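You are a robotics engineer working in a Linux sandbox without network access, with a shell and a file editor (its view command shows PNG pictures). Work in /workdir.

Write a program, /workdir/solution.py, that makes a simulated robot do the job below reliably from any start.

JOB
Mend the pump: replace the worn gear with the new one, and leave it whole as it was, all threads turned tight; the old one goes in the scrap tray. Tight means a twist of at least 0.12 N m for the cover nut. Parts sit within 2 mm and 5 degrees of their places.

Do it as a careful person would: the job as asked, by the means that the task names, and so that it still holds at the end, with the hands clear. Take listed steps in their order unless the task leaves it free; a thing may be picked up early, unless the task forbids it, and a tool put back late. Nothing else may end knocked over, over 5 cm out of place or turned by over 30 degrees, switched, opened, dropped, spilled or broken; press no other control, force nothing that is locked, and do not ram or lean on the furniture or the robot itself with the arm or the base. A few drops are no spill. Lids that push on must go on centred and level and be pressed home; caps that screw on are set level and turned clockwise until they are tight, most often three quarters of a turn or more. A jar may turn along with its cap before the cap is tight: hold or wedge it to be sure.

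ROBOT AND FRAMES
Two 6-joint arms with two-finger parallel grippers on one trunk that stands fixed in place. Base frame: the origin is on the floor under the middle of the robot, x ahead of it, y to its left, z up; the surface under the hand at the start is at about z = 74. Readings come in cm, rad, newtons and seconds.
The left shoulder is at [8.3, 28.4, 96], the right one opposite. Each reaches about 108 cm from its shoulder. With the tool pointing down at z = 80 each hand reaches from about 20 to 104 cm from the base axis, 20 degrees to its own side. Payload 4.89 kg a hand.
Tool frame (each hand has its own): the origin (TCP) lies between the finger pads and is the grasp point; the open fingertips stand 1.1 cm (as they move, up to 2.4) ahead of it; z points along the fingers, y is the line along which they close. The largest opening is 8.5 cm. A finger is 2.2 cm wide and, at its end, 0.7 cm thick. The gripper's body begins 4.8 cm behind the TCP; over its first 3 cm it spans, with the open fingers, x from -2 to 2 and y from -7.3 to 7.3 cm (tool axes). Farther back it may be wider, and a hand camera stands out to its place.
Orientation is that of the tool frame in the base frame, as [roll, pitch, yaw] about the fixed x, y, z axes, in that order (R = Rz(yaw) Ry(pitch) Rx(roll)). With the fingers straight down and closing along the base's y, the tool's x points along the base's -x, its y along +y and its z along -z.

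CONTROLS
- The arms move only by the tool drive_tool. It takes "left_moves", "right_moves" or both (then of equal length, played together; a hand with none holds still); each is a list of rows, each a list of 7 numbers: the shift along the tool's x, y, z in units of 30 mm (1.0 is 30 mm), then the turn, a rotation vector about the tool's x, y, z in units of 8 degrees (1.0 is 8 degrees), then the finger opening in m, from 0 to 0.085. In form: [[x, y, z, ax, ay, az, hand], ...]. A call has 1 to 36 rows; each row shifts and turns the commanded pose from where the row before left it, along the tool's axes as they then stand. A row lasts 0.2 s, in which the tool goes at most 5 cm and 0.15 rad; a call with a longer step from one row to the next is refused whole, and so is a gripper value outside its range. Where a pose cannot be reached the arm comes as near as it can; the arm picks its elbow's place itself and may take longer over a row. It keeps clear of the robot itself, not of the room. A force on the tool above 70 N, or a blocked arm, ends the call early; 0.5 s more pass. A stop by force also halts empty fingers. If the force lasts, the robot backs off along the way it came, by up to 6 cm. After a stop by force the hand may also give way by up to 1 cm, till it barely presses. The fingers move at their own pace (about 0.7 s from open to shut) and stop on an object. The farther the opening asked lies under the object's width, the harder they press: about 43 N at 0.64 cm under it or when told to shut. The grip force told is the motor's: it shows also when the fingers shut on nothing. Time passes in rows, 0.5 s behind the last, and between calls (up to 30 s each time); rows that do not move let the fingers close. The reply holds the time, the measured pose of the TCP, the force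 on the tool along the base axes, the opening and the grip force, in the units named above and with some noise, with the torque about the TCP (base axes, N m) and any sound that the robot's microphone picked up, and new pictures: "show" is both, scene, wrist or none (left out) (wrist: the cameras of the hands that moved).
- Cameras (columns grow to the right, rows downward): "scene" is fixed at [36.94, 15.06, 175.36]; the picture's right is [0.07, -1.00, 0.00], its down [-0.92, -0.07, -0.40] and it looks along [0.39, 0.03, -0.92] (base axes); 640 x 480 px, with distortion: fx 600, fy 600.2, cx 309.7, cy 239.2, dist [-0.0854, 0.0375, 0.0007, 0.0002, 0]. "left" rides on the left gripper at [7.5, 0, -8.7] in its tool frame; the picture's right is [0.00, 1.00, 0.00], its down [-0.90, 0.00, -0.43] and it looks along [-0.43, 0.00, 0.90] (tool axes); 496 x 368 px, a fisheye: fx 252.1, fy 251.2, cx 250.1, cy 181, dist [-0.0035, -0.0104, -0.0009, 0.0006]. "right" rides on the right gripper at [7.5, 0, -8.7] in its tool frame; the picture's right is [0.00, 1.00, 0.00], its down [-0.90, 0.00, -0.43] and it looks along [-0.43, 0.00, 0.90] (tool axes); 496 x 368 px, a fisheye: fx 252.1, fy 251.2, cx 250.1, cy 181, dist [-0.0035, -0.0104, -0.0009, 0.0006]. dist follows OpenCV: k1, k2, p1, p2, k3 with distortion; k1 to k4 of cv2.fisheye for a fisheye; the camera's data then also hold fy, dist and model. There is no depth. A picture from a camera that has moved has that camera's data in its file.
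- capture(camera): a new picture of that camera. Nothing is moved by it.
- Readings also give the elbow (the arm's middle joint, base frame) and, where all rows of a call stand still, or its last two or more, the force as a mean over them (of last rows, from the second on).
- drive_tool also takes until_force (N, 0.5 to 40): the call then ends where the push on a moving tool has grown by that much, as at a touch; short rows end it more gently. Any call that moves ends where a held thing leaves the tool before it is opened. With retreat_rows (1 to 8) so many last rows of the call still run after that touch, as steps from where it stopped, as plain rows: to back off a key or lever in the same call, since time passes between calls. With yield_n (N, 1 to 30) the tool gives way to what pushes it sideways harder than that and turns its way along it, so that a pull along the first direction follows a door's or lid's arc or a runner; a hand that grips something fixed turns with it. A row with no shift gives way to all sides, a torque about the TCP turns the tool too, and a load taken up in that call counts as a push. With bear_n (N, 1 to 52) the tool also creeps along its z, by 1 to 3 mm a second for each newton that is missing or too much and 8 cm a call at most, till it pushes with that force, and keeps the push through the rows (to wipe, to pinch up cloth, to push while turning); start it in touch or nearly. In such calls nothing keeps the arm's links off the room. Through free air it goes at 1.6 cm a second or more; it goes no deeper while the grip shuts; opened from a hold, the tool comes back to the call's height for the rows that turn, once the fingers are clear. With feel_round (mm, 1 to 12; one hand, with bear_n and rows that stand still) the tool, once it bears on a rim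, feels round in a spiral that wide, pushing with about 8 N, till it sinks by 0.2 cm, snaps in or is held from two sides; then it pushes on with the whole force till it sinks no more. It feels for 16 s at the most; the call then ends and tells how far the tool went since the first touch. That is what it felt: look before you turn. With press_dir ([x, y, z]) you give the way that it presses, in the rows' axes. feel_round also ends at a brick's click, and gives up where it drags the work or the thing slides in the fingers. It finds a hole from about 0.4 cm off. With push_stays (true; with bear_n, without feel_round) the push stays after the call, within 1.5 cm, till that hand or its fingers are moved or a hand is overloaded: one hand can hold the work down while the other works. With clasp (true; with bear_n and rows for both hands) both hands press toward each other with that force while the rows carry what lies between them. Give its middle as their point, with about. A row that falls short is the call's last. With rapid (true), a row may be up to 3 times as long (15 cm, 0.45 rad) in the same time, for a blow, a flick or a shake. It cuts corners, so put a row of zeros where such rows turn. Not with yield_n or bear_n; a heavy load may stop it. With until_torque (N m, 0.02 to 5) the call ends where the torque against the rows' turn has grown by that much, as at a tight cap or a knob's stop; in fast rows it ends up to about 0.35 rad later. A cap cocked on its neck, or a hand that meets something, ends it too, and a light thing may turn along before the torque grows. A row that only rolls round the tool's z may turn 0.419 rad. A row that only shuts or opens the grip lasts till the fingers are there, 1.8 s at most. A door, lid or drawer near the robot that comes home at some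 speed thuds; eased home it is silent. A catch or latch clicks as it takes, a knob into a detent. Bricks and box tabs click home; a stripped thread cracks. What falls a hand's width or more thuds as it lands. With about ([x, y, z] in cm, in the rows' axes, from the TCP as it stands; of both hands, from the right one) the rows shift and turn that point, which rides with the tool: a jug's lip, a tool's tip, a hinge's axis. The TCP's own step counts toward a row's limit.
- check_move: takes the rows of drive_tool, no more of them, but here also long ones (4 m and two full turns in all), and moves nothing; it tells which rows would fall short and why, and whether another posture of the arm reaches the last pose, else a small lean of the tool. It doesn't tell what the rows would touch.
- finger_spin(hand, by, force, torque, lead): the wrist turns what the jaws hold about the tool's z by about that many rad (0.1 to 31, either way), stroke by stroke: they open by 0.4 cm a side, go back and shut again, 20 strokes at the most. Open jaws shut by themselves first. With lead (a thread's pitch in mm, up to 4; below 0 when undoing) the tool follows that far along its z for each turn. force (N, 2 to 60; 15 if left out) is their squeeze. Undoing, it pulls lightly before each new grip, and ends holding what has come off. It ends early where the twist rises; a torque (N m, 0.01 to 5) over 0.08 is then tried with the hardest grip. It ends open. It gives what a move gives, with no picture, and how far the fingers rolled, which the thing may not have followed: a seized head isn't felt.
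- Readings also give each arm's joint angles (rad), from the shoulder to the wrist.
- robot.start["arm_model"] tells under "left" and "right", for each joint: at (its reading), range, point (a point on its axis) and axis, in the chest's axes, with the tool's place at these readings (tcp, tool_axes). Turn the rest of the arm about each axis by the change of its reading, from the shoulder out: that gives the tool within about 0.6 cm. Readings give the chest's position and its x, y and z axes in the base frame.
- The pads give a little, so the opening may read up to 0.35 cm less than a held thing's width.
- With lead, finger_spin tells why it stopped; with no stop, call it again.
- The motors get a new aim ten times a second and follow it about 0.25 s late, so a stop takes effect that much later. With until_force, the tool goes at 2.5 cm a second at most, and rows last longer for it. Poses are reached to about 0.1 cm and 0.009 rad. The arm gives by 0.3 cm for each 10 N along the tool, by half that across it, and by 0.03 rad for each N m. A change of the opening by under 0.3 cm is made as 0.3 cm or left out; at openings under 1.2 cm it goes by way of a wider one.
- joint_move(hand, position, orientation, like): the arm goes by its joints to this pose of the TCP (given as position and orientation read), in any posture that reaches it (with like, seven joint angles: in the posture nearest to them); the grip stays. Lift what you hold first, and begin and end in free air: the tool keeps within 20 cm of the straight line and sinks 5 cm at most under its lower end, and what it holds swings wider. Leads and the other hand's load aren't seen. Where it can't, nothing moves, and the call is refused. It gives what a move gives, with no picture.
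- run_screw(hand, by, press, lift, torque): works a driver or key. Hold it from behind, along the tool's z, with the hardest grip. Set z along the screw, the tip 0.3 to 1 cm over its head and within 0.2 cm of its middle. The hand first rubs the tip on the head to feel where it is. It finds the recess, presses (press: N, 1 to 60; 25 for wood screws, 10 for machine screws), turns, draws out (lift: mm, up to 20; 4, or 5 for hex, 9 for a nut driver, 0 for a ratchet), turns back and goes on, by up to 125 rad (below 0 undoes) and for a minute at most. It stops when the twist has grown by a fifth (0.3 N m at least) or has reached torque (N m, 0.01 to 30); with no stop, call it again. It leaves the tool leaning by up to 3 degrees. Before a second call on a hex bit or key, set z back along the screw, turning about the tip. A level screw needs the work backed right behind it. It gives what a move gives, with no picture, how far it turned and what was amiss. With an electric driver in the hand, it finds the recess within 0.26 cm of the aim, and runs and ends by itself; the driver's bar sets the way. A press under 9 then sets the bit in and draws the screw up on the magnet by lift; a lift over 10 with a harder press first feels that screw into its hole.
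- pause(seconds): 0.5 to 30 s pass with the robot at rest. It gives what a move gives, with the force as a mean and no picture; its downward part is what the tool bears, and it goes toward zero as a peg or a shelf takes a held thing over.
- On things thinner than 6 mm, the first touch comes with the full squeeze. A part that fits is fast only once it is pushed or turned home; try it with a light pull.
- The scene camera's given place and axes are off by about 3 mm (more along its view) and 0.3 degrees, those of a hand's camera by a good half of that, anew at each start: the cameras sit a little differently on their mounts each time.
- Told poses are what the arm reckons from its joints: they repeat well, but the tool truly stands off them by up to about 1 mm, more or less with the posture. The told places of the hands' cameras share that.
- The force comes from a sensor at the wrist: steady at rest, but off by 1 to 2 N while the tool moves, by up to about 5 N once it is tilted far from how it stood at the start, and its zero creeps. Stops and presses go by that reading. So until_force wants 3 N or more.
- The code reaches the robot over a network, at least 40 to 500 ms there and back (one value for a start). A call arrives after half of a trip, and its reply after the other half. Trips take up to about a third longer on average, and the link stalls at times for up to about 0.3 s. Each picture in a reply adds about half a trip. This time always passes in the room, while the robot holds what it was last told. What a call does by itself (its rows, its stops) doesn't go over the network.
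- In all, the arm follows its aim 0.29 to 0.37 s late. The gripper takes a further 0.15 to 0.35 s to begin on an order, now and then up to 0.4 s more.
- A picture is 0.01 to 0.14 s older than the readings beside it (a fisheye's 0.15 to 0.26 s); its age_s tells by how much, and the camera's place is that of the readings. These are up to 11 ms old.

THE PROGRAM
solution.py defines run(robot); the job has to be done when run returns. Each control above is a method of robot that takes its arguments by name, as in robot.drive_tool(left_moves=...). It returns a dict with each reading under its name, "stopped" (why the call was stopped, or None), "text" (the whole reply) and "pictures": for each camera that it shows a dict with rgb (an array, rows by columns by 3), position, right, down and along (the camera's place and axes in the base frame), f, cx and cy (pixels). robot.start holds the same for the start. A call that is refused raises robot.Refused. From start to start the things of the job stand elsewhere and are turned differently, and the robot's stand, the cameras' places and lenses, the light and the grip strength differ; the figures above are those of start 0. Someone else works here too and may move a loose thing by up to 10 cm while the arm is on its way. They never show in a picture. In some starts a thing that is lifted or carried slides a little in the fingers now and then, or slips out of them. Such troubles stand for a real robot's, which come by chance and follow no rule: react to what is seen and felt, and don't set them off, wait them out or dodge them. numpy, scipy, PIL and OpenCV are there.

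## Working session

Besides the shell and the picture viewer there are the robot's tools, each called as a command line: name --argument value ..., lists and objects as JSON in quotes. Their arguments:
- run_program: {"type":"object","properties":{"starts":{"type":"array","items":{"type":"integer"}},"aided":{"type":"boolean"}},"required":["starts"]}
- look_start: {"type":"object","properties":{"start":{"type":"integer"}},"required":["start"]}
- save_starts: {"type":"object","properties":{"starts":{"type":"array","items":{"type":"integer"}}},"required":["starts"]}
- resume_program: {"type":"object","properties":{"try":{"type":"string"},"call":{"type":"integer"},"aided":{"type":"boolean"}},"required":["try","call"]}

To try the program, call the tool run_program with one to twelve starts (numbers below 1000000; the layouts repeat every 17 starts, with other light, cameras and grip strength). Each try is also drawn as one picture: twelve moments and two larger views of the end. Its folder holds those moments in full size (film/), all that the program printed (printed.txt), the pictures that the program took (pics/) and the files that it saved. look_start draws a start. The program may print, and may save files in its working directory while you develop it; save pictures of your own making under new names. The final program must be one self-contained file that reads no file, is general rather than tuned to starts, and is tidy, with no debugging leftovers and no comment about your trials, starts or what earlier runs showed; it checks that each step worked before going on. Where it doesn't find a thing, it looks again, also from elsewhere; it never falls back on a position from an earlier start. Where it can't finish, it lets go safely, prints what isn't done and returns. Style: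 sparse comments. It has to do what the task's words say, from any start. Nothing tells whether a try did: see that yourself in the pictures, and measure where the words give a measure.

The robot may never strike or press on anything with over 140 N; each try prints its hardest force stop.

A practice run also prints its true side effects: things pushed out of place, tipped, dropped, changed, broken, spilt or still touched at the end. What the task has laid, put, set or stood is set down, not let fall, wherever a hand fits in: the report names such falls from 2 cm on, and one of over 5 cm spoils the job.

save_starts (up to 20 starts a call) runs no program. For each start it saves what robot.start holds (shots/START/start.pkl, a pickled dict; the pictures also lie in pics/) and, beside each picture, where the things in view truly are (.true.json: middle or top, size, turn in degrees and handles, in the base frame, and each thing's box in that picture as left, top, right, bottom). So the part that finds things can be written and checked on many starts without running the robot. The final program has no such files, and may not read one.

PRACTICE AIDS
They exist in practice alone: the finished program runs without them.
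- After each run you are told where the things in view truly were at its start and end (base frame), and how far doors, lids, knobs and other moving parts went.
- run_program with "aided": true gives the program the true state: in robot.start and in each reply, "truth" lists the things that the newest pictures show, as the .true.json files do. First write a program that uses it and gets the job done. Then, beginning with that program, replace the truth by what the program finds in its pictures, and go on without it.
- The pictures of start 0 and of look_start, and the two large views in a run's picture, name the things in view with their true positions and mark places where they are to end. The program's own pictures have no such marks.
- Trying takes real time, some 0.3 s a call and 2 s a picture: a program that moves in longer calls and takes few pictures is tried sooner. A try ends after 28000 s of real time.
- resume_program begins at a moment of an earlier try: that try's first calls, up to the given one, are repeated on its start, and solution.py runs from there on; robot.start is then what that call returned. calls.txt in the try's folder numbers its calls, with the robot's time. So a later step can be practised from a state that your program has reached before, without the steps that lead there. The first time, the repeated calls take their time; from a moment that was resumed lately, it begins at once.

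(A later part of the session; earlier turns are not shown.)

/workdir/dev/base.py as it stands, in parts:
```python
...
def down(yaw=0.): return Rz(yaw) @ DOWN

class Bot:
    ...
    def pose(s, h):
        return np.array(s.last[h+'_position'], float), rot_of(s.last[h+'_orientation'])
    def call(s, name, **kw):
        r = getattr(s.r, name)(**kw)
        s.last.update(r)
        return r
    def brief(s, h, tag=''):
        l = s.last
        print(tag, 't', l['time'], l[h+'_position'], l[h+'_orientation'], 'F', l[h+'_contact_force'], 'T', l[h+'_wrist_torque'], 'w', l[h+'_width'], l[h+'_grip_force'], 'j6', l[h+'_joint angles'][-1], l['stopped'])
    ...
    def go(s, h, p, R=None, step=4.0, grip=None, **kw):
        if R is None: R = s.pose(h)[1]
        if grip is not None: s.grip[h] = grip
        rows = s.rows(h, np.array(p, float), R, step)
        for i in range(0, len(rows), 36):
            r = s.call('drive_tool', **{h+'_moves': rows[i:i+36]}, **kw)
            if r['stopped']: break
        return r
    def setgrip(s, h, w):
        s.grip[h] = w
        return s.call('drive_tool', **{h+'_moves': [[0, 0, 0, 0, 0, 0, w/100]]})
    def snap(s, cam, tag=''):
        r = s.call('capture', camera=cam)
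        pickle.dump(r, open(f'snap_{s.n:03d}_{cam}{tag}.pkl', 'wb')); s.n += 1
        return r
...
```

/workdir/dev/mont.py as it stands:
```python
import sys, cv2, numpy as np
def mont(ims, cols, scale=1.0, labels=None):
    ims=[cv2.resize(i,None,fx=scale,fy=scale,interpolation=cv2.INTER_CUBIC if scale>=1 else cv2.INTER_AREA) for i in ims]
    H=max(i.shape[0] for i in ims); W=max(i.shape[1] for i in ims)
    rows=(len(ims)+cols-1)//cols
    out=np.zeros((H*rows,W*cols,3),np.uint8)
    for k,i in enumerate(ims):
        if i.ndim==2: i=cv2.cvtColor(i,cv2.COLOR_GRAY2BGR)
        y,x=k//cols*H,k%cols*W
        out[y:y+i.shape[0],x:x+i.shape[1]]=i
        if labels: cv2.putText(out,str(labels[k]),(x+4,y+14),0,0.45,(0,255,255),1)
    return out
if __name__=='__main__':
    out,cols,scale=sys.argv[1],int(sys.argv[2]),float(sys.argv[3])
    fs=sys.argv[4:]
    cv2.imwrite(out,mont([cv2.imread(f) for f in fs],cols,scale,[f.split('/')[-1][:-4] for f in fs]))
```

```bash
cd /workdir; cat $(ls -d runs/* | tail -1)/printed.txt | head -12
```

```text
d [ 18.01  -5.4  -17.1 ] err mm [-0.7 -0.6  0.2] mrad [-1.  3. -2.] 2.3
d [0. 0. 0.] err mm [-1.3 -0.5 -0.4] mrad [-1.  2. -2.] 3.4
d [0. 0. 0.] err mm [-1.3 -0.5 -0.4] mrad [-1.  2. -2.] 5.6
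d [ 0.  0. -2.] err mm [-0.9 -0.2 -0.5] mrad [-1.  3. -2.] 6.8
d [0. 0. 2.] err mm [-1.2 -0.4 -0.4] mrad [-1.  2. -2.] 8.0
d [ 0.  0. -2.] err mm [-1.  -0.3 -0.1] mrad [-1.  3. -2.] 9.1
d [2. 0. 0.] err mm [-0.7 -0.3 -0.5] mrad [-1.  3. -2.] 10.3
d [-2.  0.  0.] err mm [-0.9 -0.3 -0.6] mrad [-1.  2. -2.] 11.5
d [0. 2. 0.] err mm [-0.6 -0.5 -0.3] mrad [-3.  2. -2.] 12.6
d [ 0. -2.  0.] err mm [-0.9 -0.4 -0.3] mrad [ 2.  2. -2.] 13.8
d [0.03 0.   0.  ] err mm [-1.2 -0.4 -0.2] mrad [-1.  2. -2.] 15.0
d [0.03 0.   0.  ] err mm [-0.7 -0.2 -0.4] mrad [-1.  2. -2.] 16.2
```

```bash
cd /workdir; cat >> dev/base.py <<'EOF'
def tr(r, *names):
    for t in r.get('truth', []):
        if any(n in t['name'] for n in names) and 'centre' in t: print('    ', t['name'], t['centre'], t['yaw'], t['tilt'])
def roll_rows(a, w):
    n = int(math.ceil(abs(a)/0.415))
    return [[0, 0, 0, 0, 0, math.degrees(a/n)/8, w/100]]*n
def zrow(dz, w): return [[0, 0, dz/3, 0, 0, 0, w/100]]
EOF
cat dev/base.py > solution.py; cat >> solution.py <<'EOF'
def turn_to(b, h, yaw, p=None):
    # yaw in (-pi, pi), through zero
    p0, R = b.pose(h)
    y0 = math.atan2(-R[1,0], -R[0,0])
    b.call('drive_tool', **{h+'_moves': roll_rows(-(yaw-y0), b.grip[h])})
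def run(robot):
    b = Bot(robot); h='left'
    n = np.array([73.5, 31.4, 82.2])
    b.go(h, n+[0,0,6], down(0), grip=2.8); b.brief(h)
    turn_to(b, h, math.radians(-120)); b.brief(h)
    b.go(h, n+[0,0,1.55], down(math.radians(-120))); b.brief(h)
    b.go(h, n+[0,0,1.55], down(math.radians(-120))); b.brief(h)
    S = math.radians(240)
    for k in range(12):
        r=b.call('drive_tool', left_moves=zrow(0,1.1)+zrow(-0.05,1.1)+roll_rows(-S,1.1)+zrow(-0.05,1.1)); b.brief(h,f'turned {k}'); tr(r,'nut')
        if k>=7:
            r=b.call('drive_tool', left_moves=zrow(-0.15,1.1)+zrow(0,1.1)*3); b.brief(h,'pull'); print(r.get('left_mean force')); tr(r,'nut')
            if abs(r['left_mean force'][2])<2: break
            b.call('drive_tool', left_moves=zrow(0.15,1.1))
        r=b.call('drive_tool', left_moves=zrow(0,2.7)+roll_rows(S,2.7)); b.brief(h,'back')
    b.grip[h]=1.1
    r=b.snap(h); tr(r,'nut')
    b.go(h, b.pose(h)[0]+[0,0,3]); b.brief(h); r=b.snap(h); tr(r,'nut')
EOF
```

```text
(no output)
```

run_program --starts '[0]' --aided true

```text
start 0: the program ran to its end; ended at 75 s after 23 calls; force stops 1, the hardest at 70 N; side effects: none; picture: runs/005_start0/film.png
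truly, at the start (base frame, cm): long drive gear middle [73.5, 26.8, 80.1], turned -90.0 degrees; new gear middle [83.6, 19.8, 77.1], turned -50.0 degrees; pump cover middle [73.5, 25.0, 81.2], turned -90.0 degrees; cover nut middle [73.5, 31.4, 81.7], turned -90.0 degrees; cover nut middle [73.5, 18.6, 81.7], turned -90.0 degrees; worn gear middle [73.5, 23.2, 79.1], turned -72.0 degrees; scrap tray top [73.5, -8.5, 74.4], turned -90.0 degrees; scrap tray middle [73.5, -8.5, 75.5], turned -90.0 degrees; wooden gear block middle [73.5, 6.0, 75.1], turned -90.0 degrees; steel parts tray middle [74.0, 51.5, 74.7], turned -90.0 degrees
truly, at the end (base frame, cm): long drive gear middle [73.5, 26.8, 80.1], turned -90.0 degrees; new gear middle [83.6, 19.8, 77.1], turned -50.0 degrees; pump cover middle [73.5, 25.0, 81.2], turned -90.0 degrees; cover nut middle [73.5, 31.4, 82.5], turned 32.0 degrees; cover nut middle [73.5, 18.6, 81.7], turned -90.0 degrees; worn gear middle [73.5, 23.2, 79.1], turned -72.0 degrees; scrap tray top [73.5, -8.5, 74.4], turned -90.0 degrees; steel parts tray middle [74.0, 51.5, 74.7], turned -90.0 degrees; wooden gear block middle [73.5, 6.0, 75.1], turned -90.0 degrees; leaflet middle [103.0, 36.8, 87.3], turned -102.0 degrees; scrap tray middle [73.5, -8.5, 75.5], turned -90.0 degrees
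[-2.0, -3.8, 0.1] T [-0.29, -0.13, -0.01] w 1.68 31.1 j6 2.056 None
     cover nut [73.5, 31.4, 82.0] -90.0 0
     cover nut [73.5, 18.6, 81.7] -90.0 0
back t 32.8 [73.49, 31.44, 84.07] [3.14, -0.005, 1.046] F [-0.3, 0.7, 0.4] T [-0.1, -0.02, 0.01] w 2.72 0.1 j6 -2.136 None
turned 3 t 37.2 [73.5, 31.19, 84.16] [3.14, 0.0, -1.044] F [-1.7, -3.8, 0.1] T [-0.29, -0.07, -0.01] w 1.68 31.2 j6 2.058 None
     cover nut [73.5, 31.4, 82.1] 150.0 0
     cover nut [73.5, 18.6, 81.7] -90.0 0
back t 41.4 [73.51, 31.45, 84.2] [-3.14, -0.002, 1.051] F [0.4, 0.6, -0.2] T [-0.09, 0.07, 0.0] w 2.72 0.0 j6 -2.133 None
turned 4 t 45.6 [73.48, 31.23, 84.28] [-3.141, -0.002, -1.046] F [0.2, -4.5, -0.4] T [-0.08, -0.02, -0.01] w 1.68 30.4 j6 2.056 None
     cover nut [73.5, 31.4, 82.2] 30.0 0
     cover nut [73.5, 18.6, 81.7] -90.0 0
back t 49.9 [73.46, 31.44, 84.27] [3.14, -0.002, 1.048] F [-0.3, -0.3, 0.4] T [0.04, -0.03, 0.01] w 2.72 0.1 j6 -2.136 None
turned 5 t 54.2 [73.51, 31.26, 84.38] [3.14, -0.002, -1.044] F [0.0, -5.4, -0.7] T [-0.15, -0.1, 0.0] w 1.68 30.5 j6 2.058 None
     cover nut [73.5, 31.4, 82.3] -90.0 0
     cover nut [73.5, 18.6, 81.7] -90.0 0
back t 58.4 [73.48, 31.43, 84.37] [-3.14, 0.002, 1.051] F [-0.4, 0.9, -0.7] T [-0.13, -0.05, 0.01] w 2.72 0.1 j6 -2.133 None
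turned 6 t 62.6 [73.49, 31.25, 84.46] [3.14, -0.003, -1.044] F [-1.6, -4.2, 0.2] T [-0.18, 0.0, -0.03] w 1.68 31.6 j6 2.056 None
     cover nut [73.5, 31.4, 82.4] 150.0 0
     cover nut [73.5, 18.6, 81.7] -90.0 0
back t 66.8 [73.54, 31.45, 84.45] [3.14, -0.005, 1.049] F [-0.1, 0.5, 0.6] T [-0.09, 0.0, 0.02] w 2.72 0.0 j6 -2.133 None
turned 7 t 71.2 [73.51, 31.22, 84.53] [3.142, 0.0, -1.044] F [-2.2, -4.3, 0.3] T [-0.2, -0.02, -0.01] w 1.68 31.3 j6 2.059 None
     cover nut [73.5, 31.4, 82.5] 30.0 0
     cover nut [73.5, 18.6, 81.7] -90.0 0
pull t 72.9 [73.51, 31.22, 84.53] [3.142, 0.0, -1.044] F [0.3, -4.5, -1.7] T [-0.17, -0.06, -0.01] w 1.68 31.5 j6 2.059 None
[0.24, -4.43, -1.64]
     cover nut [73.5, 31.4, 82.5] 30.0 0
     cover nut [73.5, 18.6, 81.7] -90.0 0
     cover nut [73.5, 31.4, 82.5] 30.0 0
     cover nut [73.5, 18.6, 81.7] -90.0 0
 t 74.6 [73.48, 31.32, 85.54] [-3.135, 0.004, -1.042] F [-0.1, -0.1, 0.4] T [0.01, 0.01, 0.0] w 0.88 0.1 j6 2.061 stopped in row 1 (left hand): the force on the tool passed its limit at 70 N (the readings are from after the stop); the commanded pose is now the measured one
     cover nut [73.5, 31.4, 82.5] 32.0 0
     cover nut [73.5, 18.6, 81.7] -90.0 0
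```

```bash
cd /workdir; cat $(ls -d runs/* | tail -1)/printed.txt | head -12
```

```text
 t 2.7 [73.51, 31.43, 88.18] [3.14, -0.003, 3.14] F [-0.1, 0.6, 0.0] T [-0.09, -0.02, 0.01] w 2.8 0.0 j6 -0.044 None
 t 4.9 [73.54, 31.44, 88.16] [-3.14, 0.004, 1.051] F [-0.9, 0.2, 0.5] T [-0.03, -0.1, 0.0] w 2.8 0.0 j6 -2.133 None
 t 6.2 [73.45, 31.35, 83.76] [3.14, 0.0, 1.045] F [0.3, 0.2, 0.2] T [-0.03, 0.06, 0.01] w 2.8 0.1 j6 -2.138 None
 t 7.4 [73.47, 31.39, 83.8] [3.138, 0.0, 1.045] F [0.0, 0.2, 0.3] T [-0.03, 0.02, 0.01] w 2.8 0.1 j6 -2.138 None
turned 0 t 11.6 [73.49, 31.23, 83.88] [3.14, 0.0, -1.045] F [-1.4, -3.6, 0.0] T [-0.23, -0.03, -0.02] w 1.68 30.5 j6 2.058 None
     cover nut [73.5, 31.4, 81.8] 150.0 0
     cover nut [73.5, 18.6, 81.7] -90.0 0
back t 15.9 [73.49, 31.44, 83.89] [-3.142, -0.002, 1.047] F [0.3, -0.4, -0.1] T [0.06, 0.05, 0.01] w 2.72 0.1 j6 -2.136 None
turned 1 t 20.1 [73.5, 31.24, 83.98] [-3.141, 0.0, -1.042] F [-2.8, -4.6, 0.6] T [-0.19, -0.1, 0.0] w 1.68 30.6 j6 2.061 None
     cover nut [73.5, 31.4, 81.9] 30.0 0
     cover nut [73.5, 18.6, 81.7] -90.0 0
back t 24.3 [73.5, 31.48, 83.96] [3.138, -0.004, 1.047] F [0.0, 0.0, 0.1] T [0.0, 0.02, 0.0] w 2.72 0.0 j6 -2.138 None
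```

```bash
cd /workdir; tail -6 runs/005_start0/calls.txt; cat dev/base.py > solution.py; cat >> solution.py <<'EOF'
def run(robot):
    b = Bot(robot); h='left'
    S = math.radians(240)
    for k in range(8,14):
        r=b.call('drive_tool', left_moves=zrow(0,2.7)+roll_rows(S,2.7)); b.brief(h,'back'); tr(r,'nut')
        b.call('drive_tool', left_moves=zrow(0,1.1)+zrow(-0.1,1.1))
        free=False
        for q in range(4):
            r=b.call('drive_tool', left_moves=roll_rows(-S/4,1.1)); b.brief(h,f'turned {k} {q}'); tr(r,'nut')
            z0=r['left_position'][2]
            r=b.call('drive_tool', left_moves=zrow(-0.3,1.1)+zrow(0,1.1)*2); b.brief(h,'pull'); tr(r,'nut')
            if r['left_position'][2]-z0>0.2: free=True; break
            b.call('drive_tool', left_moves=zrow(0.3,1.1))
        if free: break
    b.grip[h]=1.1
    r=b.snap(h); tr(r,'nut')
    b.go(h, b.pose(h)[0]+[0,0,3], until_force=10); b.brief(h); r=b.snap(h); tr(r,'nut')
EOF
```

```text
18 66.8 s drive_tool
19 71.2 s drive_tool
20 72.9 s drive_tool
21 73.2 s capture
22 74.6 s drive_tool
23 74.8 s capture
```

resume_program --try "005_start0" --call 19 --aided true

```text
start 0: the program ran to its end; ended at 115 s after 24 calls; force stops 0; side effects: pump nut is still touched; picture: runs/006_start0/film.png
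truly, at the start (base frame, cm): long drive gear middle [73.5, 26.8, 80.1], turned -90.0 degrees; new gear middle [83.6, 19.8, 77.1], turned -50.0 degrees; pump cover middle [73.5, 25.0, 81.2], turned -90.0 degrees; cover nut middle [73.5, 31.4, 81.7], turned -90.0 degrees; cover nut middle [73.5, 18.6, 81.7], turned -90.0 degrees; worn gear middle [73.5, 23.2, 79.1], turned -72.0 degrees; scrap tray top [73.5, -8.5, 74.4], turned -90.0 degrees; scrap tray middle [73.5, -8.5, 75.5], turned -90.0 degrees; wooden gear block middle [73.5, 6.0, 75.1], turned -90.0 degrees; steel parts tray middle [74.0, 51.5, 74.7], turned -90.0 degrees
truly, at the end (base frame, cm): long drive gear middle [73.5, 26.8, 80.1], turned -90.0 degrees; new gear middle [83.6, 19.8, 77.1], turned -50.0 degrees; pump cover middle [73.5, 25.0, 81.2], turned -90.0 degrees; cover nut middle [73.6, 31.5, 85.9], turned 30.0 degrees; cover nut middle [73.5, 18.6, 81.7], turned -90.0 degrees; worn gear middle [73.5, 23.2, 79.1], turned -72.0 degrees; scrap tray top [73.5, -8.5, 74.4], turned -90.0 degrees; steel parts tray middle [74.0, 51.5, 74.7], turned -90.0 degrees; wooden gear block middle [73.5, 6.0, 75.1], turned -90.0 degrees; leaflet middle [103.0, 36.8, 87.3], turned -102.0 degrees; scrap tray middle [73.5, -8.5, 75.5], turned -90.0 degrees
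04 None
     cover nut [73.5, 31.4, 82.5] 150.0 0
     cover nut [73.5, 18.6, 81.7] -90.0 0
pull t 86.5 [73.3, 31.33, 84.61] [3.14, -0.005, -3.14] F [-6.0, -2.0, -7.3] T [-0.15, 0.11, 0.0] w 1.68 30.8 j6 -0.038 None
     cover nut [73.5, 31.4, 82.5] 150.0 0
     cover nut [73.5, 18.6, 81.7] -90.0 0
turned 8 2 t 89.4 [73.37, 31.21, 84.65] [3.138, -0.004, -2.094] F [-6.7, -5.1, -2.0] T [-0.21, 0.15, 0.0] w 1.68 31.6 j6 1.009 None
     cover nut [73.5, 31.4, 82.6] -150.0 0
     cover nut [73.5, 18.6, 81.7] -90.0 0
pull t 91.0 [73.37, 31.21, 84.66] [3.135, -0.005, -2.093] F [-5.0, -4.8, -8.4] T [-0.2, 0.18, 0.01] w 1.68 31.4 j6 1.011 None
     cover nut [73.5, 31.4, 82.6] -150.0 0
     cover nut [73.5, 18.6, 81.7] -90.0 0
turned 8 3 t 93.8 [73.5, 31.24, 84.65] [3.14, -0.002, -1.045] F [-0.9, -4.6, -2.7] T [-0.23, 0.0, -0.01] w 1.68 31.0 j6 2.056 None
     cover nut [73.5, 31.4, 82.6] -90.0 0
     cover nut [73.5, 18.6, 81.7] -90.0 0
pull t 95.3 [73.5, 31.23, 84.66] [3.141, 0.0, -1.044] F [0.4, -4.8, -8.9] T [-0.18, -0.09, -0.01] w 1.68 31.7 j6 2.058 None
     cover nut [73.5, 31.4, 82.6] -90.0 0
     cover nut [73.5, 18.6, 81.7] -90.0 0
back t 101.3 [73.49, 31.39, 84.76] [-3.141, -0.003, 1.044] F [-0.1, 0.1, 0.6] T [-0.01, 0.01, -0.01] w 2.72 0.1 j6 -2.138 None
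     cover nut [73.5, 31.4, 82.6] -90.0 0
     cover nut [73.5, 18.6, 81.7] -90.0 0
turned 9 0 t 104.8 [73.42, 31.45, 84.87] [3.14, -0.005, 2.096] F [-4.0, 0.5, 0.2] T [-0.09, 0.1, -0.01] w 1.68 31.0 j6 -1.086 None
     cover nut [73.5, 31.4, 82.7] -30.0 0
     cover nut [73.5, 18.6, 81.7] -90.0 0
pull t 107.3 [73.53, 31.44, 85.07] [3.136, -0.004, 2.091] F [0.4, 1.0, 0.1] T [-0.12, 0.07, 0.0] w 1.68 31.0 j6 -1.091 None
     cover nut [73.7, 31.4, 82.9] -30.0 0
     cover nut [73.5, 18.6, 81.7] -90.0 0
turned 9 1 t 110.2 [73.41, 31.36, 84.78] [3.138, -0.004, 3.14] F [-3.1, -2.1, 0.9] T [-0.12, 0.05, 0.01] w 1.68 31.5 j6 -0.042 None
     cover nut [73.5, 31.4, 82.6] 30.0 1
     cover nut [73.5, 18.6, 81.7] -90.0 0
pull t 111.8 [73.52, 31.46, 85.06] [3.136, -0.002, -3.14] F [-0.3, 0.6, -0.1] T [-0.12, -0.05, 0.0] w 1.68 31.2 j6 -0.038 None
     cover nut [73.6, 31.5, 82.9] 30.0 1
     cover nut [73.5, 18.6, 81.7] -90.0 0
     cover nut [73.6, 31.5, 82.9] 30.0 1
     cover nut [73.5, 18.6, 81.7] -90.0 0
 t 114.3 [73.51, 31.47, 88.02] [3.136, -0.002, -3.14] F [-0.3, 0.0, -0.3] T [0.01, -0.02, -0.01] w 1.68 31.4 j6 -0.038 None
     cover nut [73.6, 31.5, 85.9] 30.0 1
     cover nut [73.5, 18.6, 81.7] -90.0 0
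```

```bash
cd /workdir; cat $(ls -d runs/* | tail -1)/printed.txt | grep -v 18.6 | head -12
```

```text
back t 75.4 [73.47, 31.46, 84.54] [3.14, -0.003, 1.049] F [-0.5, 0.7, 0.3] T [-0.1, -0.05, 0.0] w 2.72 0.1 j6 -2.133 None
     cover nut [73.5, 31.4, 82.5] 30.0 0
turned 8 0 t 80.5 [73.37, 31.45, 84.59] [3.141, -0.007, 2.098] F [-3.6, -0.1, -3.0] T [-0.05, 0.25, -0.03] w 1.68 31.5 j6 -1.084 None
     cover nut [73.5, 31.4, 82.5] 90.0 0
pull t 82.1 [73.37, 31.44, 84.59] [3.14, -0.007, 2.1] F [-2.1, 0.1, -7.3] T [-0.08, 0.16, -0.03] w 1.68 30.9 j6 -1.082 None
     cover nut [73.5, 31.4, 82.5] 90.0 0
turned 8 1 t 84.9 [73.3, 31.33, 84.61] [3.14, -0.005, 3.141] F [-8.0, -2.3, -0.8] T [-0.11, 0.16, -0.01] w 1.68 31.0 j6 -0.04 None
     cover nut [73.5, 31.4, 82.5] 150.0 0
pull t 86.5 [73.3, 31.33, 84.61] [3.14, -0.005, -3.14] F [-6.0, -2.0, -7.3] T [-0.15, 0.11, 0.0] w 1.68 30.8 j6 -0.038 None
     cover nut [73.5, 31.4, 82.5] 150.0 0
turned 8 2 t 89.4 [73.37, 31.21, 84.65] [3.138, -0.004, -2.094] F [-6.7, -5.1, -2.0] T [-0.21, 0.15, 0.0] w 1.68 31.6 j6 1.009 None
     cover nut [73.5, 31.4, 82.6] -150.0 0
```

```bash
cd /workdir; tail -3 runs/006_start0/calls.txt; cat >> dev/base.py <<'EOF'
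def yaw_of(R): return math.atan2(-R[1,0], -R[0,0])
def turn_to(b, h, yaw):
    y0 = yaw_of(b.pose(h)[1])
    if abs(yaw-y0)>1e-3: b.call('drive_tool', **{h+'_moves': roll_rows(-(yaw-y0), b.grip[h])})
def fine(b, h, p, R):
    for k in range(4):
        b.go(h, p, R)
        if np.linalg.norm(b.pose(h)[0]-p) < 0.05: break
EOF
cat dev/base.py > solution.py; cat >> solution.py <<'EOF'
def run(robot):
    b = Bot(robot); h='left'; b.grip[h]=1.1
    D=math.radians
    b.go(h, [68,46,88], down(0)); b.go(h, [68,46,77.5], down(0))
    b.go(h, [68,46,75.5], down(0), step=0.15, until_force=4); b.brief(h,'set'); r=b.setgrip(h,2.8); r=b.snap(h); tr(r,'nut')
    b.go(h, [68,46,80], down(0)); r=b.snap(h,'_traynut'); b.go(h, [68,46,88], down(0));
    n = np.array([73.43, 18.53, 82.2])
    b.go(h, n+[0,0,6], down(0)); turn_to(b,h,D(-120)); fine(b,h,n+[0,0,1.55],down(D(-120)))
    S=D(300)
    r=b.call('drive_tool', left_moves=zrow(0,1.1)+roll_rows(-D(240),1.1)+zrow(-0.1,1.1)); b.brief(h,'turned')
    for k in range(7):
        r=b.call('drive_tool', left_moves=zrow(0,2.6)+roll_rows(S if k else D(300),2.6)+zrow(0,1.1)+zrow(-0.06,1.1)+roll_rows(-S,1.1)+zrow(-0.065,1.1)); b.brief(h,f'turned {k}'); tr(r,'nut')
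    b.grip[h]=1.1
    b.go(h, b.pose(h)[0]+[0,0,3], until_force=10); b.brief(h)
    turn_to(b,h,0); b.go(h, [73,25,89], down(0));b.go(h, [68,55,89], down(0)); b.go(h, [68,55,77.5], down(0))
    b.go(h, [68,55,75.5], down(0), step=0.15, until_force=4); b.brief(h,'set'); r=b.setgrip(h,2.8); r=b.snap(h); tr(r,'nut')
    b.go(h, [68,55,88], down(0), grip=4.5)
    c=np.array([73.43,24.93,82.2])
    b.go(h, c+[0,0,7], down(0)); b.snap(h,'_nonuts'); turn_to(b,h,D(90)); b.go(h, c+[0,0,6], down(D(90))); b.snap(h)
    fine(b,h,c+[0,0,1.5],down(D(90))); b.snap(h); b.setgrip(h,1.5); b.brief(h,'cover'); b.snap(h)
    for dz in (0.3,0.5,1,2,2):
        b.go(h, b.pose(h)[0]+[0,0,dz], down(D(90)), step=0.3, until_force=20); b.brief(h); r=b.snap(h); tr(r,'cover','gear')
    b.go(h, [76,51.5,89], down(D(90))); b.go(h, [76,51.5,79], down(D(90)))
    b.go(h, [76,51.5,76], down(D(90)), step=0.15, until_force=4); b.brief(h,'set'); r=b.setgrip(h,4.5); r=b.snap(h); tr(r,'cover')
    b.go(h, [76,51.5,82], down(D(90)),grip=8.5); b.snap(h,'_traycover');b.go(h, [76,51.5,89], down(D(90)))
    b.go(h, c+[0,0,6], down(D(90))); b.snap(h,'_open'); turn_to(b,h,0); b.go(h, c+[6,0,4], down(0)); r=b.snap(h,'_open'); tr(r,'gear')
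EOF
```

```text
41 112.0 s capture
42 114.3 s drive_tool
43 114.6 s capture
```

resume_program --try "006_start0" --call 42 --aided true

```text
start 0: the program ran to its end; ended at 252 s after 62 calls; force stops 0; side effects: none; picture: runs/007_start0/film.png
truly, at the start (base frame, cm): long drive gear middle [73.5, 26.8, 80.1], turned -90.0 degrees; new gear middle [83.6, 19.8, 77.1], turned -50.0 degrees; pump cover middle [73.5, 25.0, 81.2], turned -90.0 degrees; cover nut middle [73.5, 31.4, 81.7], turned -90.0 degrees; cover nut middle [73.5, 18.6, 81.7], turned -90.0 degrees; worn gear middle [73.5, 23.2, 79.1], turned -72.0 degrees; scrap tray top [73.5, -8.5, 74.4], turned -90.0 degrees; scrap tray middle [73.5, -8.5, 75.5], turned -90.0 degrees; wooden gear block middle [73.5, 6.0, 75.1], turned -90.0 degrees; steel parts tray middle [74.0, 51.5, 74.7], turned -90.0 degrees
truly, at the end (base frame, cm): long drive gear middle [73.5, 26.8, 80.1], turned -90.0 degrees; new gear middle [83.6, 19.8, 77.1], turned -50.0 degrees; pump cover middle [76.1, 51.6, 75.4], turned -90.0 degrees; cover nut middle [68.2, 46.1, 74.9], turned 30.0 degrees; cover nut middle [68.0, 55.1, 74.9], turned -30.0 degrees; worn gear middle [73.5, 23.2, 79.1], turned -72.0 degrees; scrap tray top [73.5, -8.5, 74.4], turned -90.0 degrees; wooden gear block middle [73.5, 6.0, 75.1], turned -90.0 degrees; leaflet middle [103.0, 36.8, 87.3], turned -102.0 degrees; steel parts tray middle [74.0, 51.5, 74.7], turned -90.0 degrees; scrap tray middle [73.5, -8.5, 75.5], turned -90.0 degrees
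.5, 25.0, 81.4] -90.0 0
     cover nut [68.2, 46.1, 74.9] 30.0 0
     cover nut [68.0, 55.1, 74.9] -30.0 0
     worn gear [73.5, 23.2, 79.1] -72.0 0
     wooden gear block [73.5, 6.0, 75.1] -90.0 0
 t 224.4 [73.4, 24.94, 84.43] [-3.141, 0.0, -1.565] F [0.6, 1.2, -1.6] T [-0.16, 0.08, -0.02] w 2.68 43.1 j6 1.63 None
     long drive gear [73.5, 26.8, 80.1] -90.0 0
     new gear [83.6, 19.8, 77.1] -50.0 0
     pump cover [73.5, 25.0, 82.0] -90.0 0
     cover nut [68.2, 46.1, 74.9] 30.0 0
     cover nut [68.0, 55.1, 74.9] -30.0 0
     worn gear [73.5, 23.2, 79.1] -72.0 0
     wooden gear block [73.5, 6.0, 75.1] -90.0 0
 t 226.6 [73.4, 24.95, 85.43] [3.142, -0.001, -1.574] F [-0.5, -0.4, -1.8] T [0.04, -0.07, -0.02] w 2.68 42.7 j6 1.62 None
     long drive gear [73.5, 26.8, 80.1] -90.0 0
     new gear [83.6, 19.8, 77.1] -50.0 0
     pump cover [73.5, 25.0, 83.0] -90.0 0
     cover nut [68.2, 46.1, 74.9] 30.0 0
     cover nut [68.0, 55.1, 74.9] -30.0 0
     worn gear [73.5, 23.2, 79.1] -72.0 0
     wooden gear block [73.5, 6.0, 75.1] -90.0 0
 t 229.4 [73.44, 24.96, 87.46] [3.142, -0.001, -1.574] F [-0.6, -0.5, -1.9] T [0.08, -0.07, 0.0] w 2.68 43.2 j6 1.62 None
     long drive gear [73.5, 26.8, 80.1] -90.0 0
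     new gear [83.6, 19.8, 77.1] -50.0 0
     pump cover [73.5, 25.0, 85.0] -90.0 0
     cover nut [68.2, 46.1, 74.9] 30.0 0
     cover nut [68.0, 55.1, 74.9] -30.0 0
     worn gear [73.5, 23.2, 79.1] -72.0 0
     wooden gear block [73.5, 6.0, 75.1] -90.0 0
 t 232.1 [73.42, 24.96, 89.54] [-3.141, -0.001, -1.566] F [-0.5, 0.2, -2.0] T [-0.02, -0.07, -0.01] w 2.68 42.9 j6 1.628 None
     long drive gear [73.5, 26.8, 80.1] -90.0 0
     new gear [83.6, 19.8, 77.1] -50.0 0
     pump cover [73.5, 25.0, 87.1] -90.0 0
     cover nut [68.2, 46.1, 74.9] 30.0 0
     cover nut [68.0, 55.1, 74.9] -30.0 0
     worn gear [73.5, 23.2, 79.1] -72.0 0
     wooden gear block [73.5, 6.0, 75.1] -90.0 0
set t 239.5 [76.02, 51.47, 77.89] [3.14, -0.003, -1.576] F [-0.8, 0.0, -1.1] T [0.01, -0.12, 0.02] w 2.68 42.7 j6 1.239 stopped in row 11 (left hand): the force on the tool changed by as much as was asked; the commanded pose now lies on the row's line, as far along as the tool got
     pump cover [76.1, 51.6, 75.4] -90.0 0
     cover nut [68.2, 46.1, 74.9] 30.0 0
     cover nut [68.0, 55.1, 74.9] -30.0 0
     long drive gear [73.5, 26.8, 80.1] -90.0 0
     new gear [83.6, 19.8, 77.1] -50.0 0
     worn gear [73.5, 23.2, 79.1] -72.0 0
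     wooden gear block [73.5, 6.0, 75.1] -90.0 0
```

```bash
cd /workdir; D=$(ls -d runs/* | tail -1); cat $D/printed.txt | head -36; ls $D
```

```text
set t 119.9 [68.09, 46.04, 77.31] [-3.141, 0.002, -3.14] F [-0.2, 0.7, 1.0] T [-0.08, 0.01, 0.03] w 1.68 43.0 j6 -0.281 stopped in row 4 (left hand): the force on the tool changed by as much as was asked; the commanded pose now lies on the row's line, as far along as the tool got
     cover nut [68.2, 46.1, 74.9] 30.0 0
     cover nut [73.5, 18.6, 81.7] -90.0 0
turned t 136.3 [73.43, 18.58, 83.82] [3.138, -0.002, -1.04] F [-0.1, 3.6, 0.1] T [0.03, 0.04, -0.02] w 1.68 31.6 j6 2.246 None
turned 0 t 144.4 [73.42, 18.55, 83.97] [3.14, 0.0, -1.04] F [-1.4, 3.7, 0.8] T [-0.07, -0.07, -0.02] w 1.68 31.2 j6 2.246 None
     cover nut [68.2, 46.1, 74.9] 30.0 0
     cover nut [73.5, 18.6, 81.9] 90.0 0
turned 1 t 152.8 [73.43, 18.56, 84.07] [-3.141, 0.0, -1.044] F [0.2, -0.2, 0.4] T [0.07, 0.03, -0.01] w 1.68 30.9 j6 2.244 None
     cover nut [68.2, 46.1, 74.9] 30.0 0
     cover nut [73.5, 18.6, 82.0] 30.0 0
turned 2 t 161.2 [73.43, 18.54, 84.23] [3.14, -0.002, -1.042] F [0.3, 1.3, 0.4] T [-0.1, 0.03, -0.01] w 1.68 31.0 j6 2.246 None
     cover nut [68.2, 46.1, 74.9] 30.0 0
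     cover nut [73.5, 18.6, 82.2] -30.0 0
turned 3 t 169.4 [73.42, 18.54, 84.33] [3.14, -0.002, -1.042] F [-0.1, 1.3, 0.3] T [-0.15, 0.0, -0.03] w 1.68 31.5 j6 2.244 None
     cover nut [68.2, 46.1, 74.9] 30.0 0
     cover nut [73.5, 18.6, 82.3] -90.0 0
turned 4 t 177.6 [73.44, 18.54, 84.46] [3.138, -0.002, -1.045] F [0.3, 0.4, 0.7] T [0.04, 0.05, -0.03] w 1.68 31.5 j6 2.241 None
     cover nut [68.2, 46.1, 74.9] 30.0 0
     cover nut [73.5, 18.6, 82.4] -150.0 0
turned 5 t 186.0 [73.44, 18.54, 84.6] [3.14, -0.002, -1.047] F [-0.4, 0.2, 0.9] T [-0.02, -0.1, -0.01] w 1.68 31.4 j6 2.241 None
     cover nut [68.2, 46.1, 74.9] 30.0 0
     cover nut [73.5, 18.6, 82.5] 150.0 0
turned 6 t 194.1 [73.42, 18.54, 84.75] [3.14, -0.003, -1.044] F [0.1, 0.2, -0.1] T [-0.04, 0.03, 0.02] w 1.68 31.2 j6 2.241 None
     cover nut [68.2, 46.1, 74.9] 30.0 0
     cover nut [73.5, 18.6, 82.7] 90.0 1
 t 196.3 [73.44, 18.54, 87.72] [3.14, -0.004, -1.045] F [-0.2, 0.2, 0.0] T [-0.04, -0.02, -0.01] w 1.68 31.3 j6 2.241 None
set t 206.4 [67.98, 54.98, 76.97] [3.14, 0.002, -3.14] F [-0.4, 0.7, 1.4] T [-0.11, -0.04, 0.01] w 1.68 30.9 j6 -0.417 stopped in row 7 (left hand): the force on the tool changed by as much as was asked; the commanded pose now lies on the row's line, as far along as the tool got
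     cover nut [68.2, 46.1, 74.9] 30.0 0
     cover nut [68.0, 55.1, 74.9] -30.0 0
cover t 221.1 [73.4, 24.93, 83.68] [-3.14, 0.0, -1.574] F [-0.2, 0.0, 0.1] T [-0.03, -0.06, -0.01] w 2.68 42.9 j6 1.621 None
 t 222.6 [73.39, 24.92, 83.9] [3.142, 0.0, -1.574] F [0.5, 0.5, -1.8] T [-0.07, 0.08, -0.01] w 2.68 42.5 j6 1.621 None
     long drive gear [73.5, 26.8, 80.1] -90.0 0
     new gear [83.6, 19.8, 77.1] -50.0 0
     pump cover [73.5, 25.0, 81.4] -90.0 0
     cover nut [68.2, 46.1, 74.9] 30.0 0
     cover nut [68.0, 55.1, 74.9] -30.0 0
calls.txt
film
film.png
pics
printed.txt
snap_000_left.pkl
snap_001_left_traynut.pkl
snap_002_left.pkl
snap_003_left_nonuts.pkl
snap_004_left.pkl
snap_005_left.pkl
snap_006_left.pkl
snap_007_left.pkl
snap_008_left.pkl
snap_009_left.pkl
snap_010_left.pkl
snap_011_left.pkl
snap_012_left.pkl
snap_013_left_traycover.pkl
snap_014_left_open.pkl
snap_015_left_open.pkl
solution.py
```

```bash
cd /workdir; cat > dev/ms.py <<'EOF'
import sys, pickle, glob, cv2
sys.path.insert(0,'/workdir/dev')
from mont import mont
def load(f):
    r=pickle.load(open(f,'rb')); return list(r['pictures'].values())[0], r
if __name__=='__main__':
    out,cols,scale,d=sys.argv[1],int(sys.argv[2]),float(sys.argv[3]),sys.argv[4]
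    crop=None; ids=sys.argv[5:]
    if ':' in ids[-1]: crop=[int(v) for v in ids.pop().split(':')]
    fs=[glob.glob(f'/workdir/runs/{d}*/snap_{int(i):03d}*')[0] for i in ids]
    ims=[load(f)[0]['rgb'][...,::-1] for f in fs]
    if crop: ims=[i[crop[1]:crop[3],crop[0]:crop[2]] for i in ims]
    cv2.imwrite(out,mont(ims,cols,scale,[f.split('/')[-1][5:-4] for f in fs]))
EOF
python3 dev/ms.py v/a.png 3 1.3 007 1 3 5 6 9 11 13 14 15; python3 dev/ms.py v/b.png 1 4 007 15 60:0:440:200
```

```text
(no output)
```

View /workdir/v/a.png

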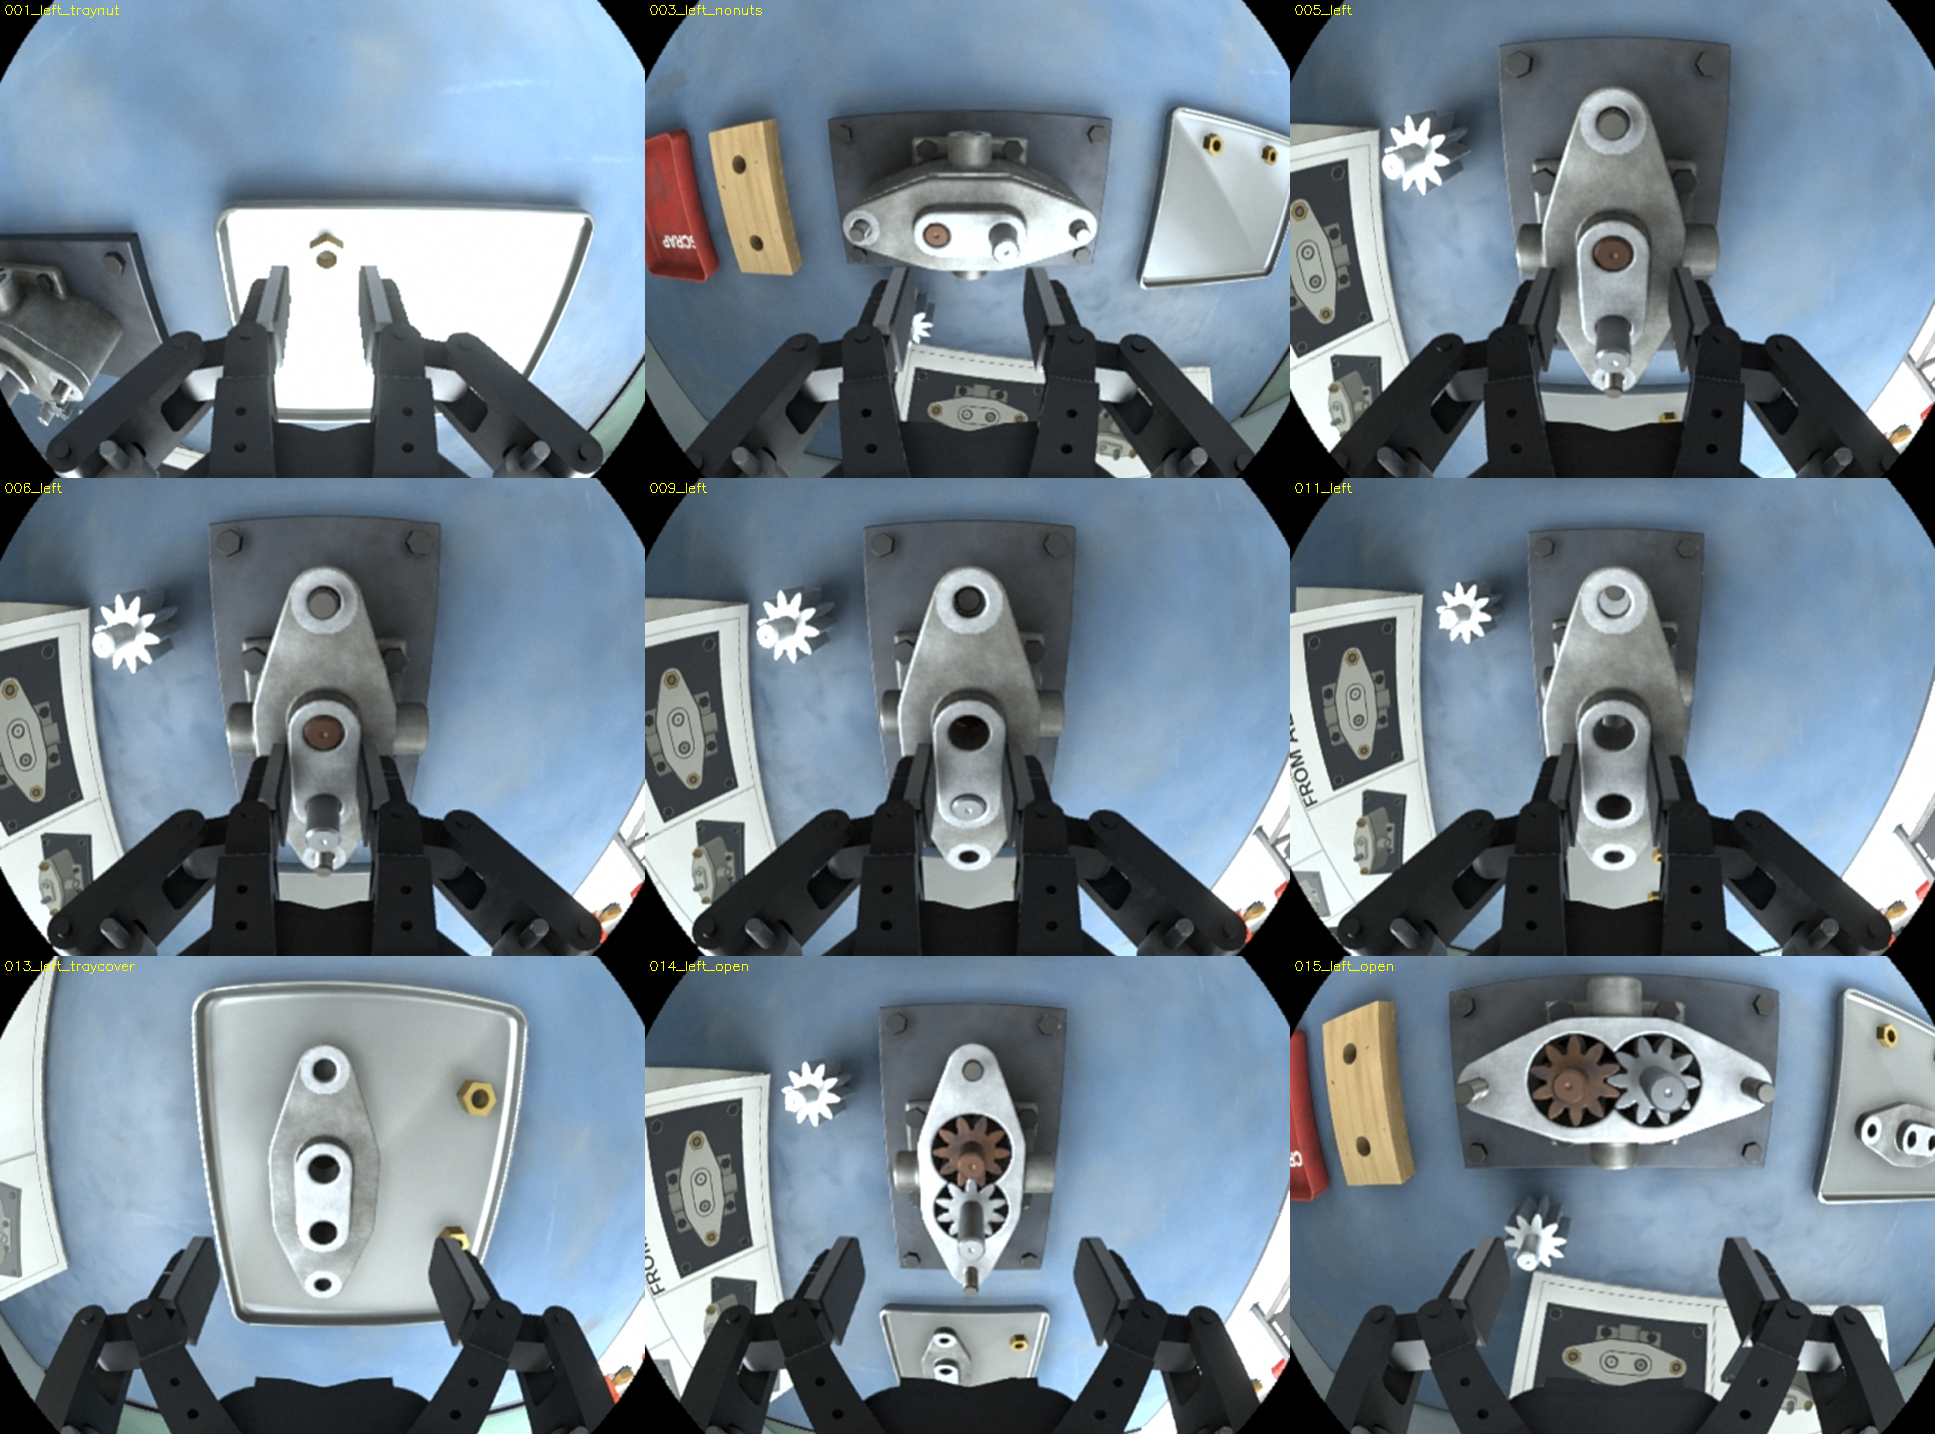

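View /workdir/v/b.png

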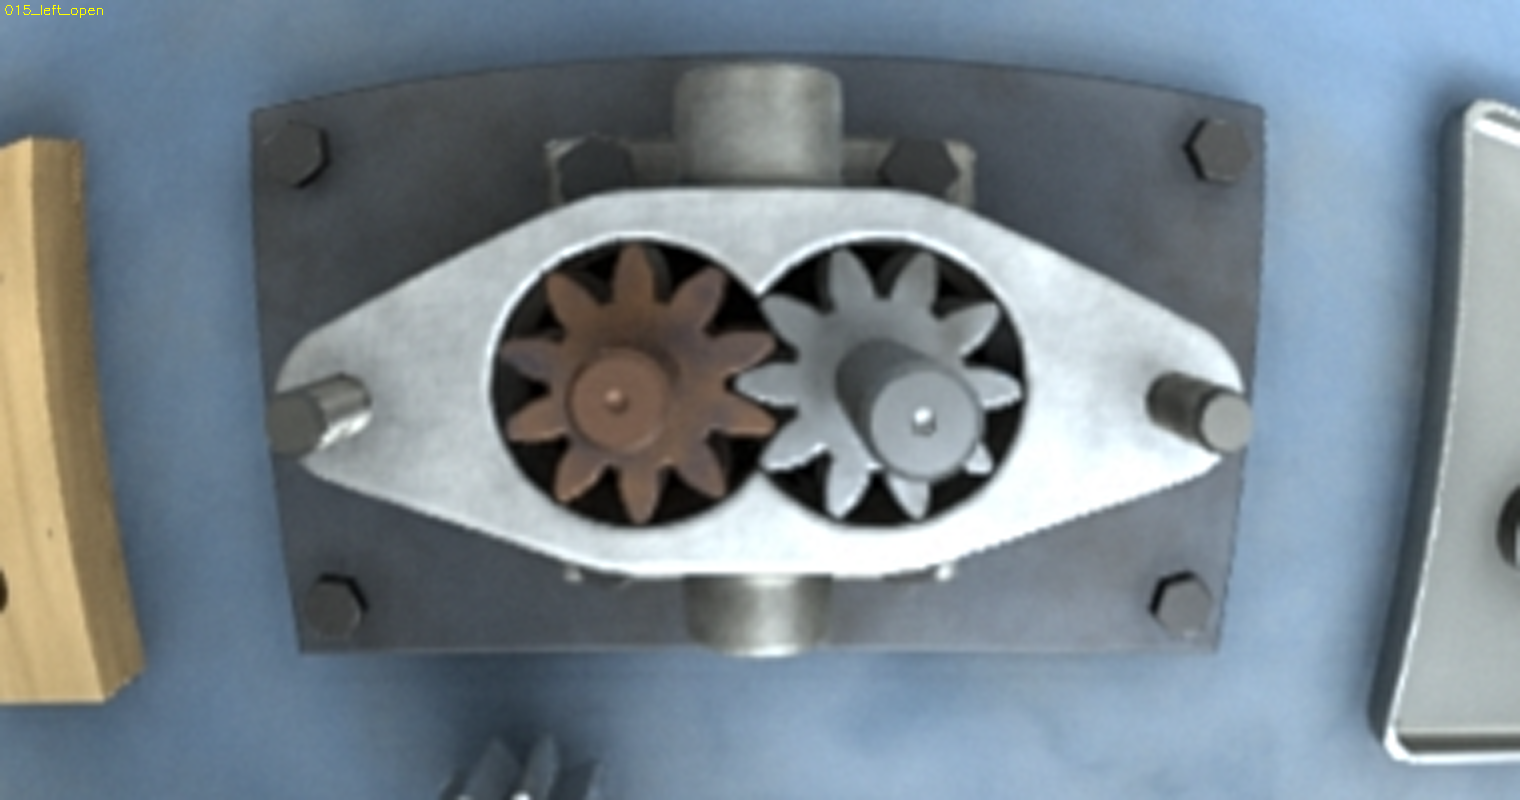

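```bash
cd /workdir; tail -1 runs/007_start0/calls.txt; cat dev/base.py > solution.py; cat >> solution.py <<'EOF'
def run(robot):
    b = Bot(robot); h='left'; b.grip[h]=8.5
    D=math.radians
    w=np.array([73.43,23.13,82.3])
    b.go(h, w+[0,0,6], down(0), grip=3); turn_to(b,h,D(90)); fine(b,h,w+[0,0,0.6],down(D(90))); b.snap(h)
    b.setgrip(h,0.0); b.brief(h,'grip'); b.snap(h)
    for dz in (0.5,1,1.5,1.5,2):
        b.go(h, b.pose(h)[0]+[0,0,dz], down(D(90)), step=0.3, until_force=20); b.brief(h); r=b.snap(h); tr(r,'worn','drive')
    turn_to(b,h,D(-90))
    Rr=np.array([[0,1,0],[0,0,1],[1,0,0]],float)
    r=b.call('joint_move',hand='right',position=[62,-18,98],orientation=list(Rot.from_matrix(Rr).as_euler('xyz'))); b.brief('right')
    b.go(h,[62,-10,103.5],down(D(-90))); r=b.snap('right'); tr(r,'worn'); b.brief(h)
    b.go(h,[62,-11,108],down(D(-90))); r=b.snap('right'); tr(r,'worn'); b.brief(h)
    b.go('right',[55,-35,105],Rr)
    b.go(h,[73.5,-8.5,90],down(D(-90))); b.go(h,[73.5,-8.5,82.5],down(D(-90)))
    b.go(h,[73.5,-8.5,80],down(D(-90)),step=0.15,until_force=4); b.brief(h,'set'); r=b.snap(h); tr(r,'worn'); b.setgrip(h,3); r=b.snap(h); tr(r,'worn')
    b.go(h,[73.5,-8.5,90],down(D(-90)),grip=8.5); r=b.snap(h); tr(r,'worn')
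    b.go(h,[79.5,24,90],down(0));b.go(h,[79.5,24,86],down(0)); r=b.snap(h,'_empty'); tr(r,'gear')
EOF
```

```text
104 251.6 s capture
```

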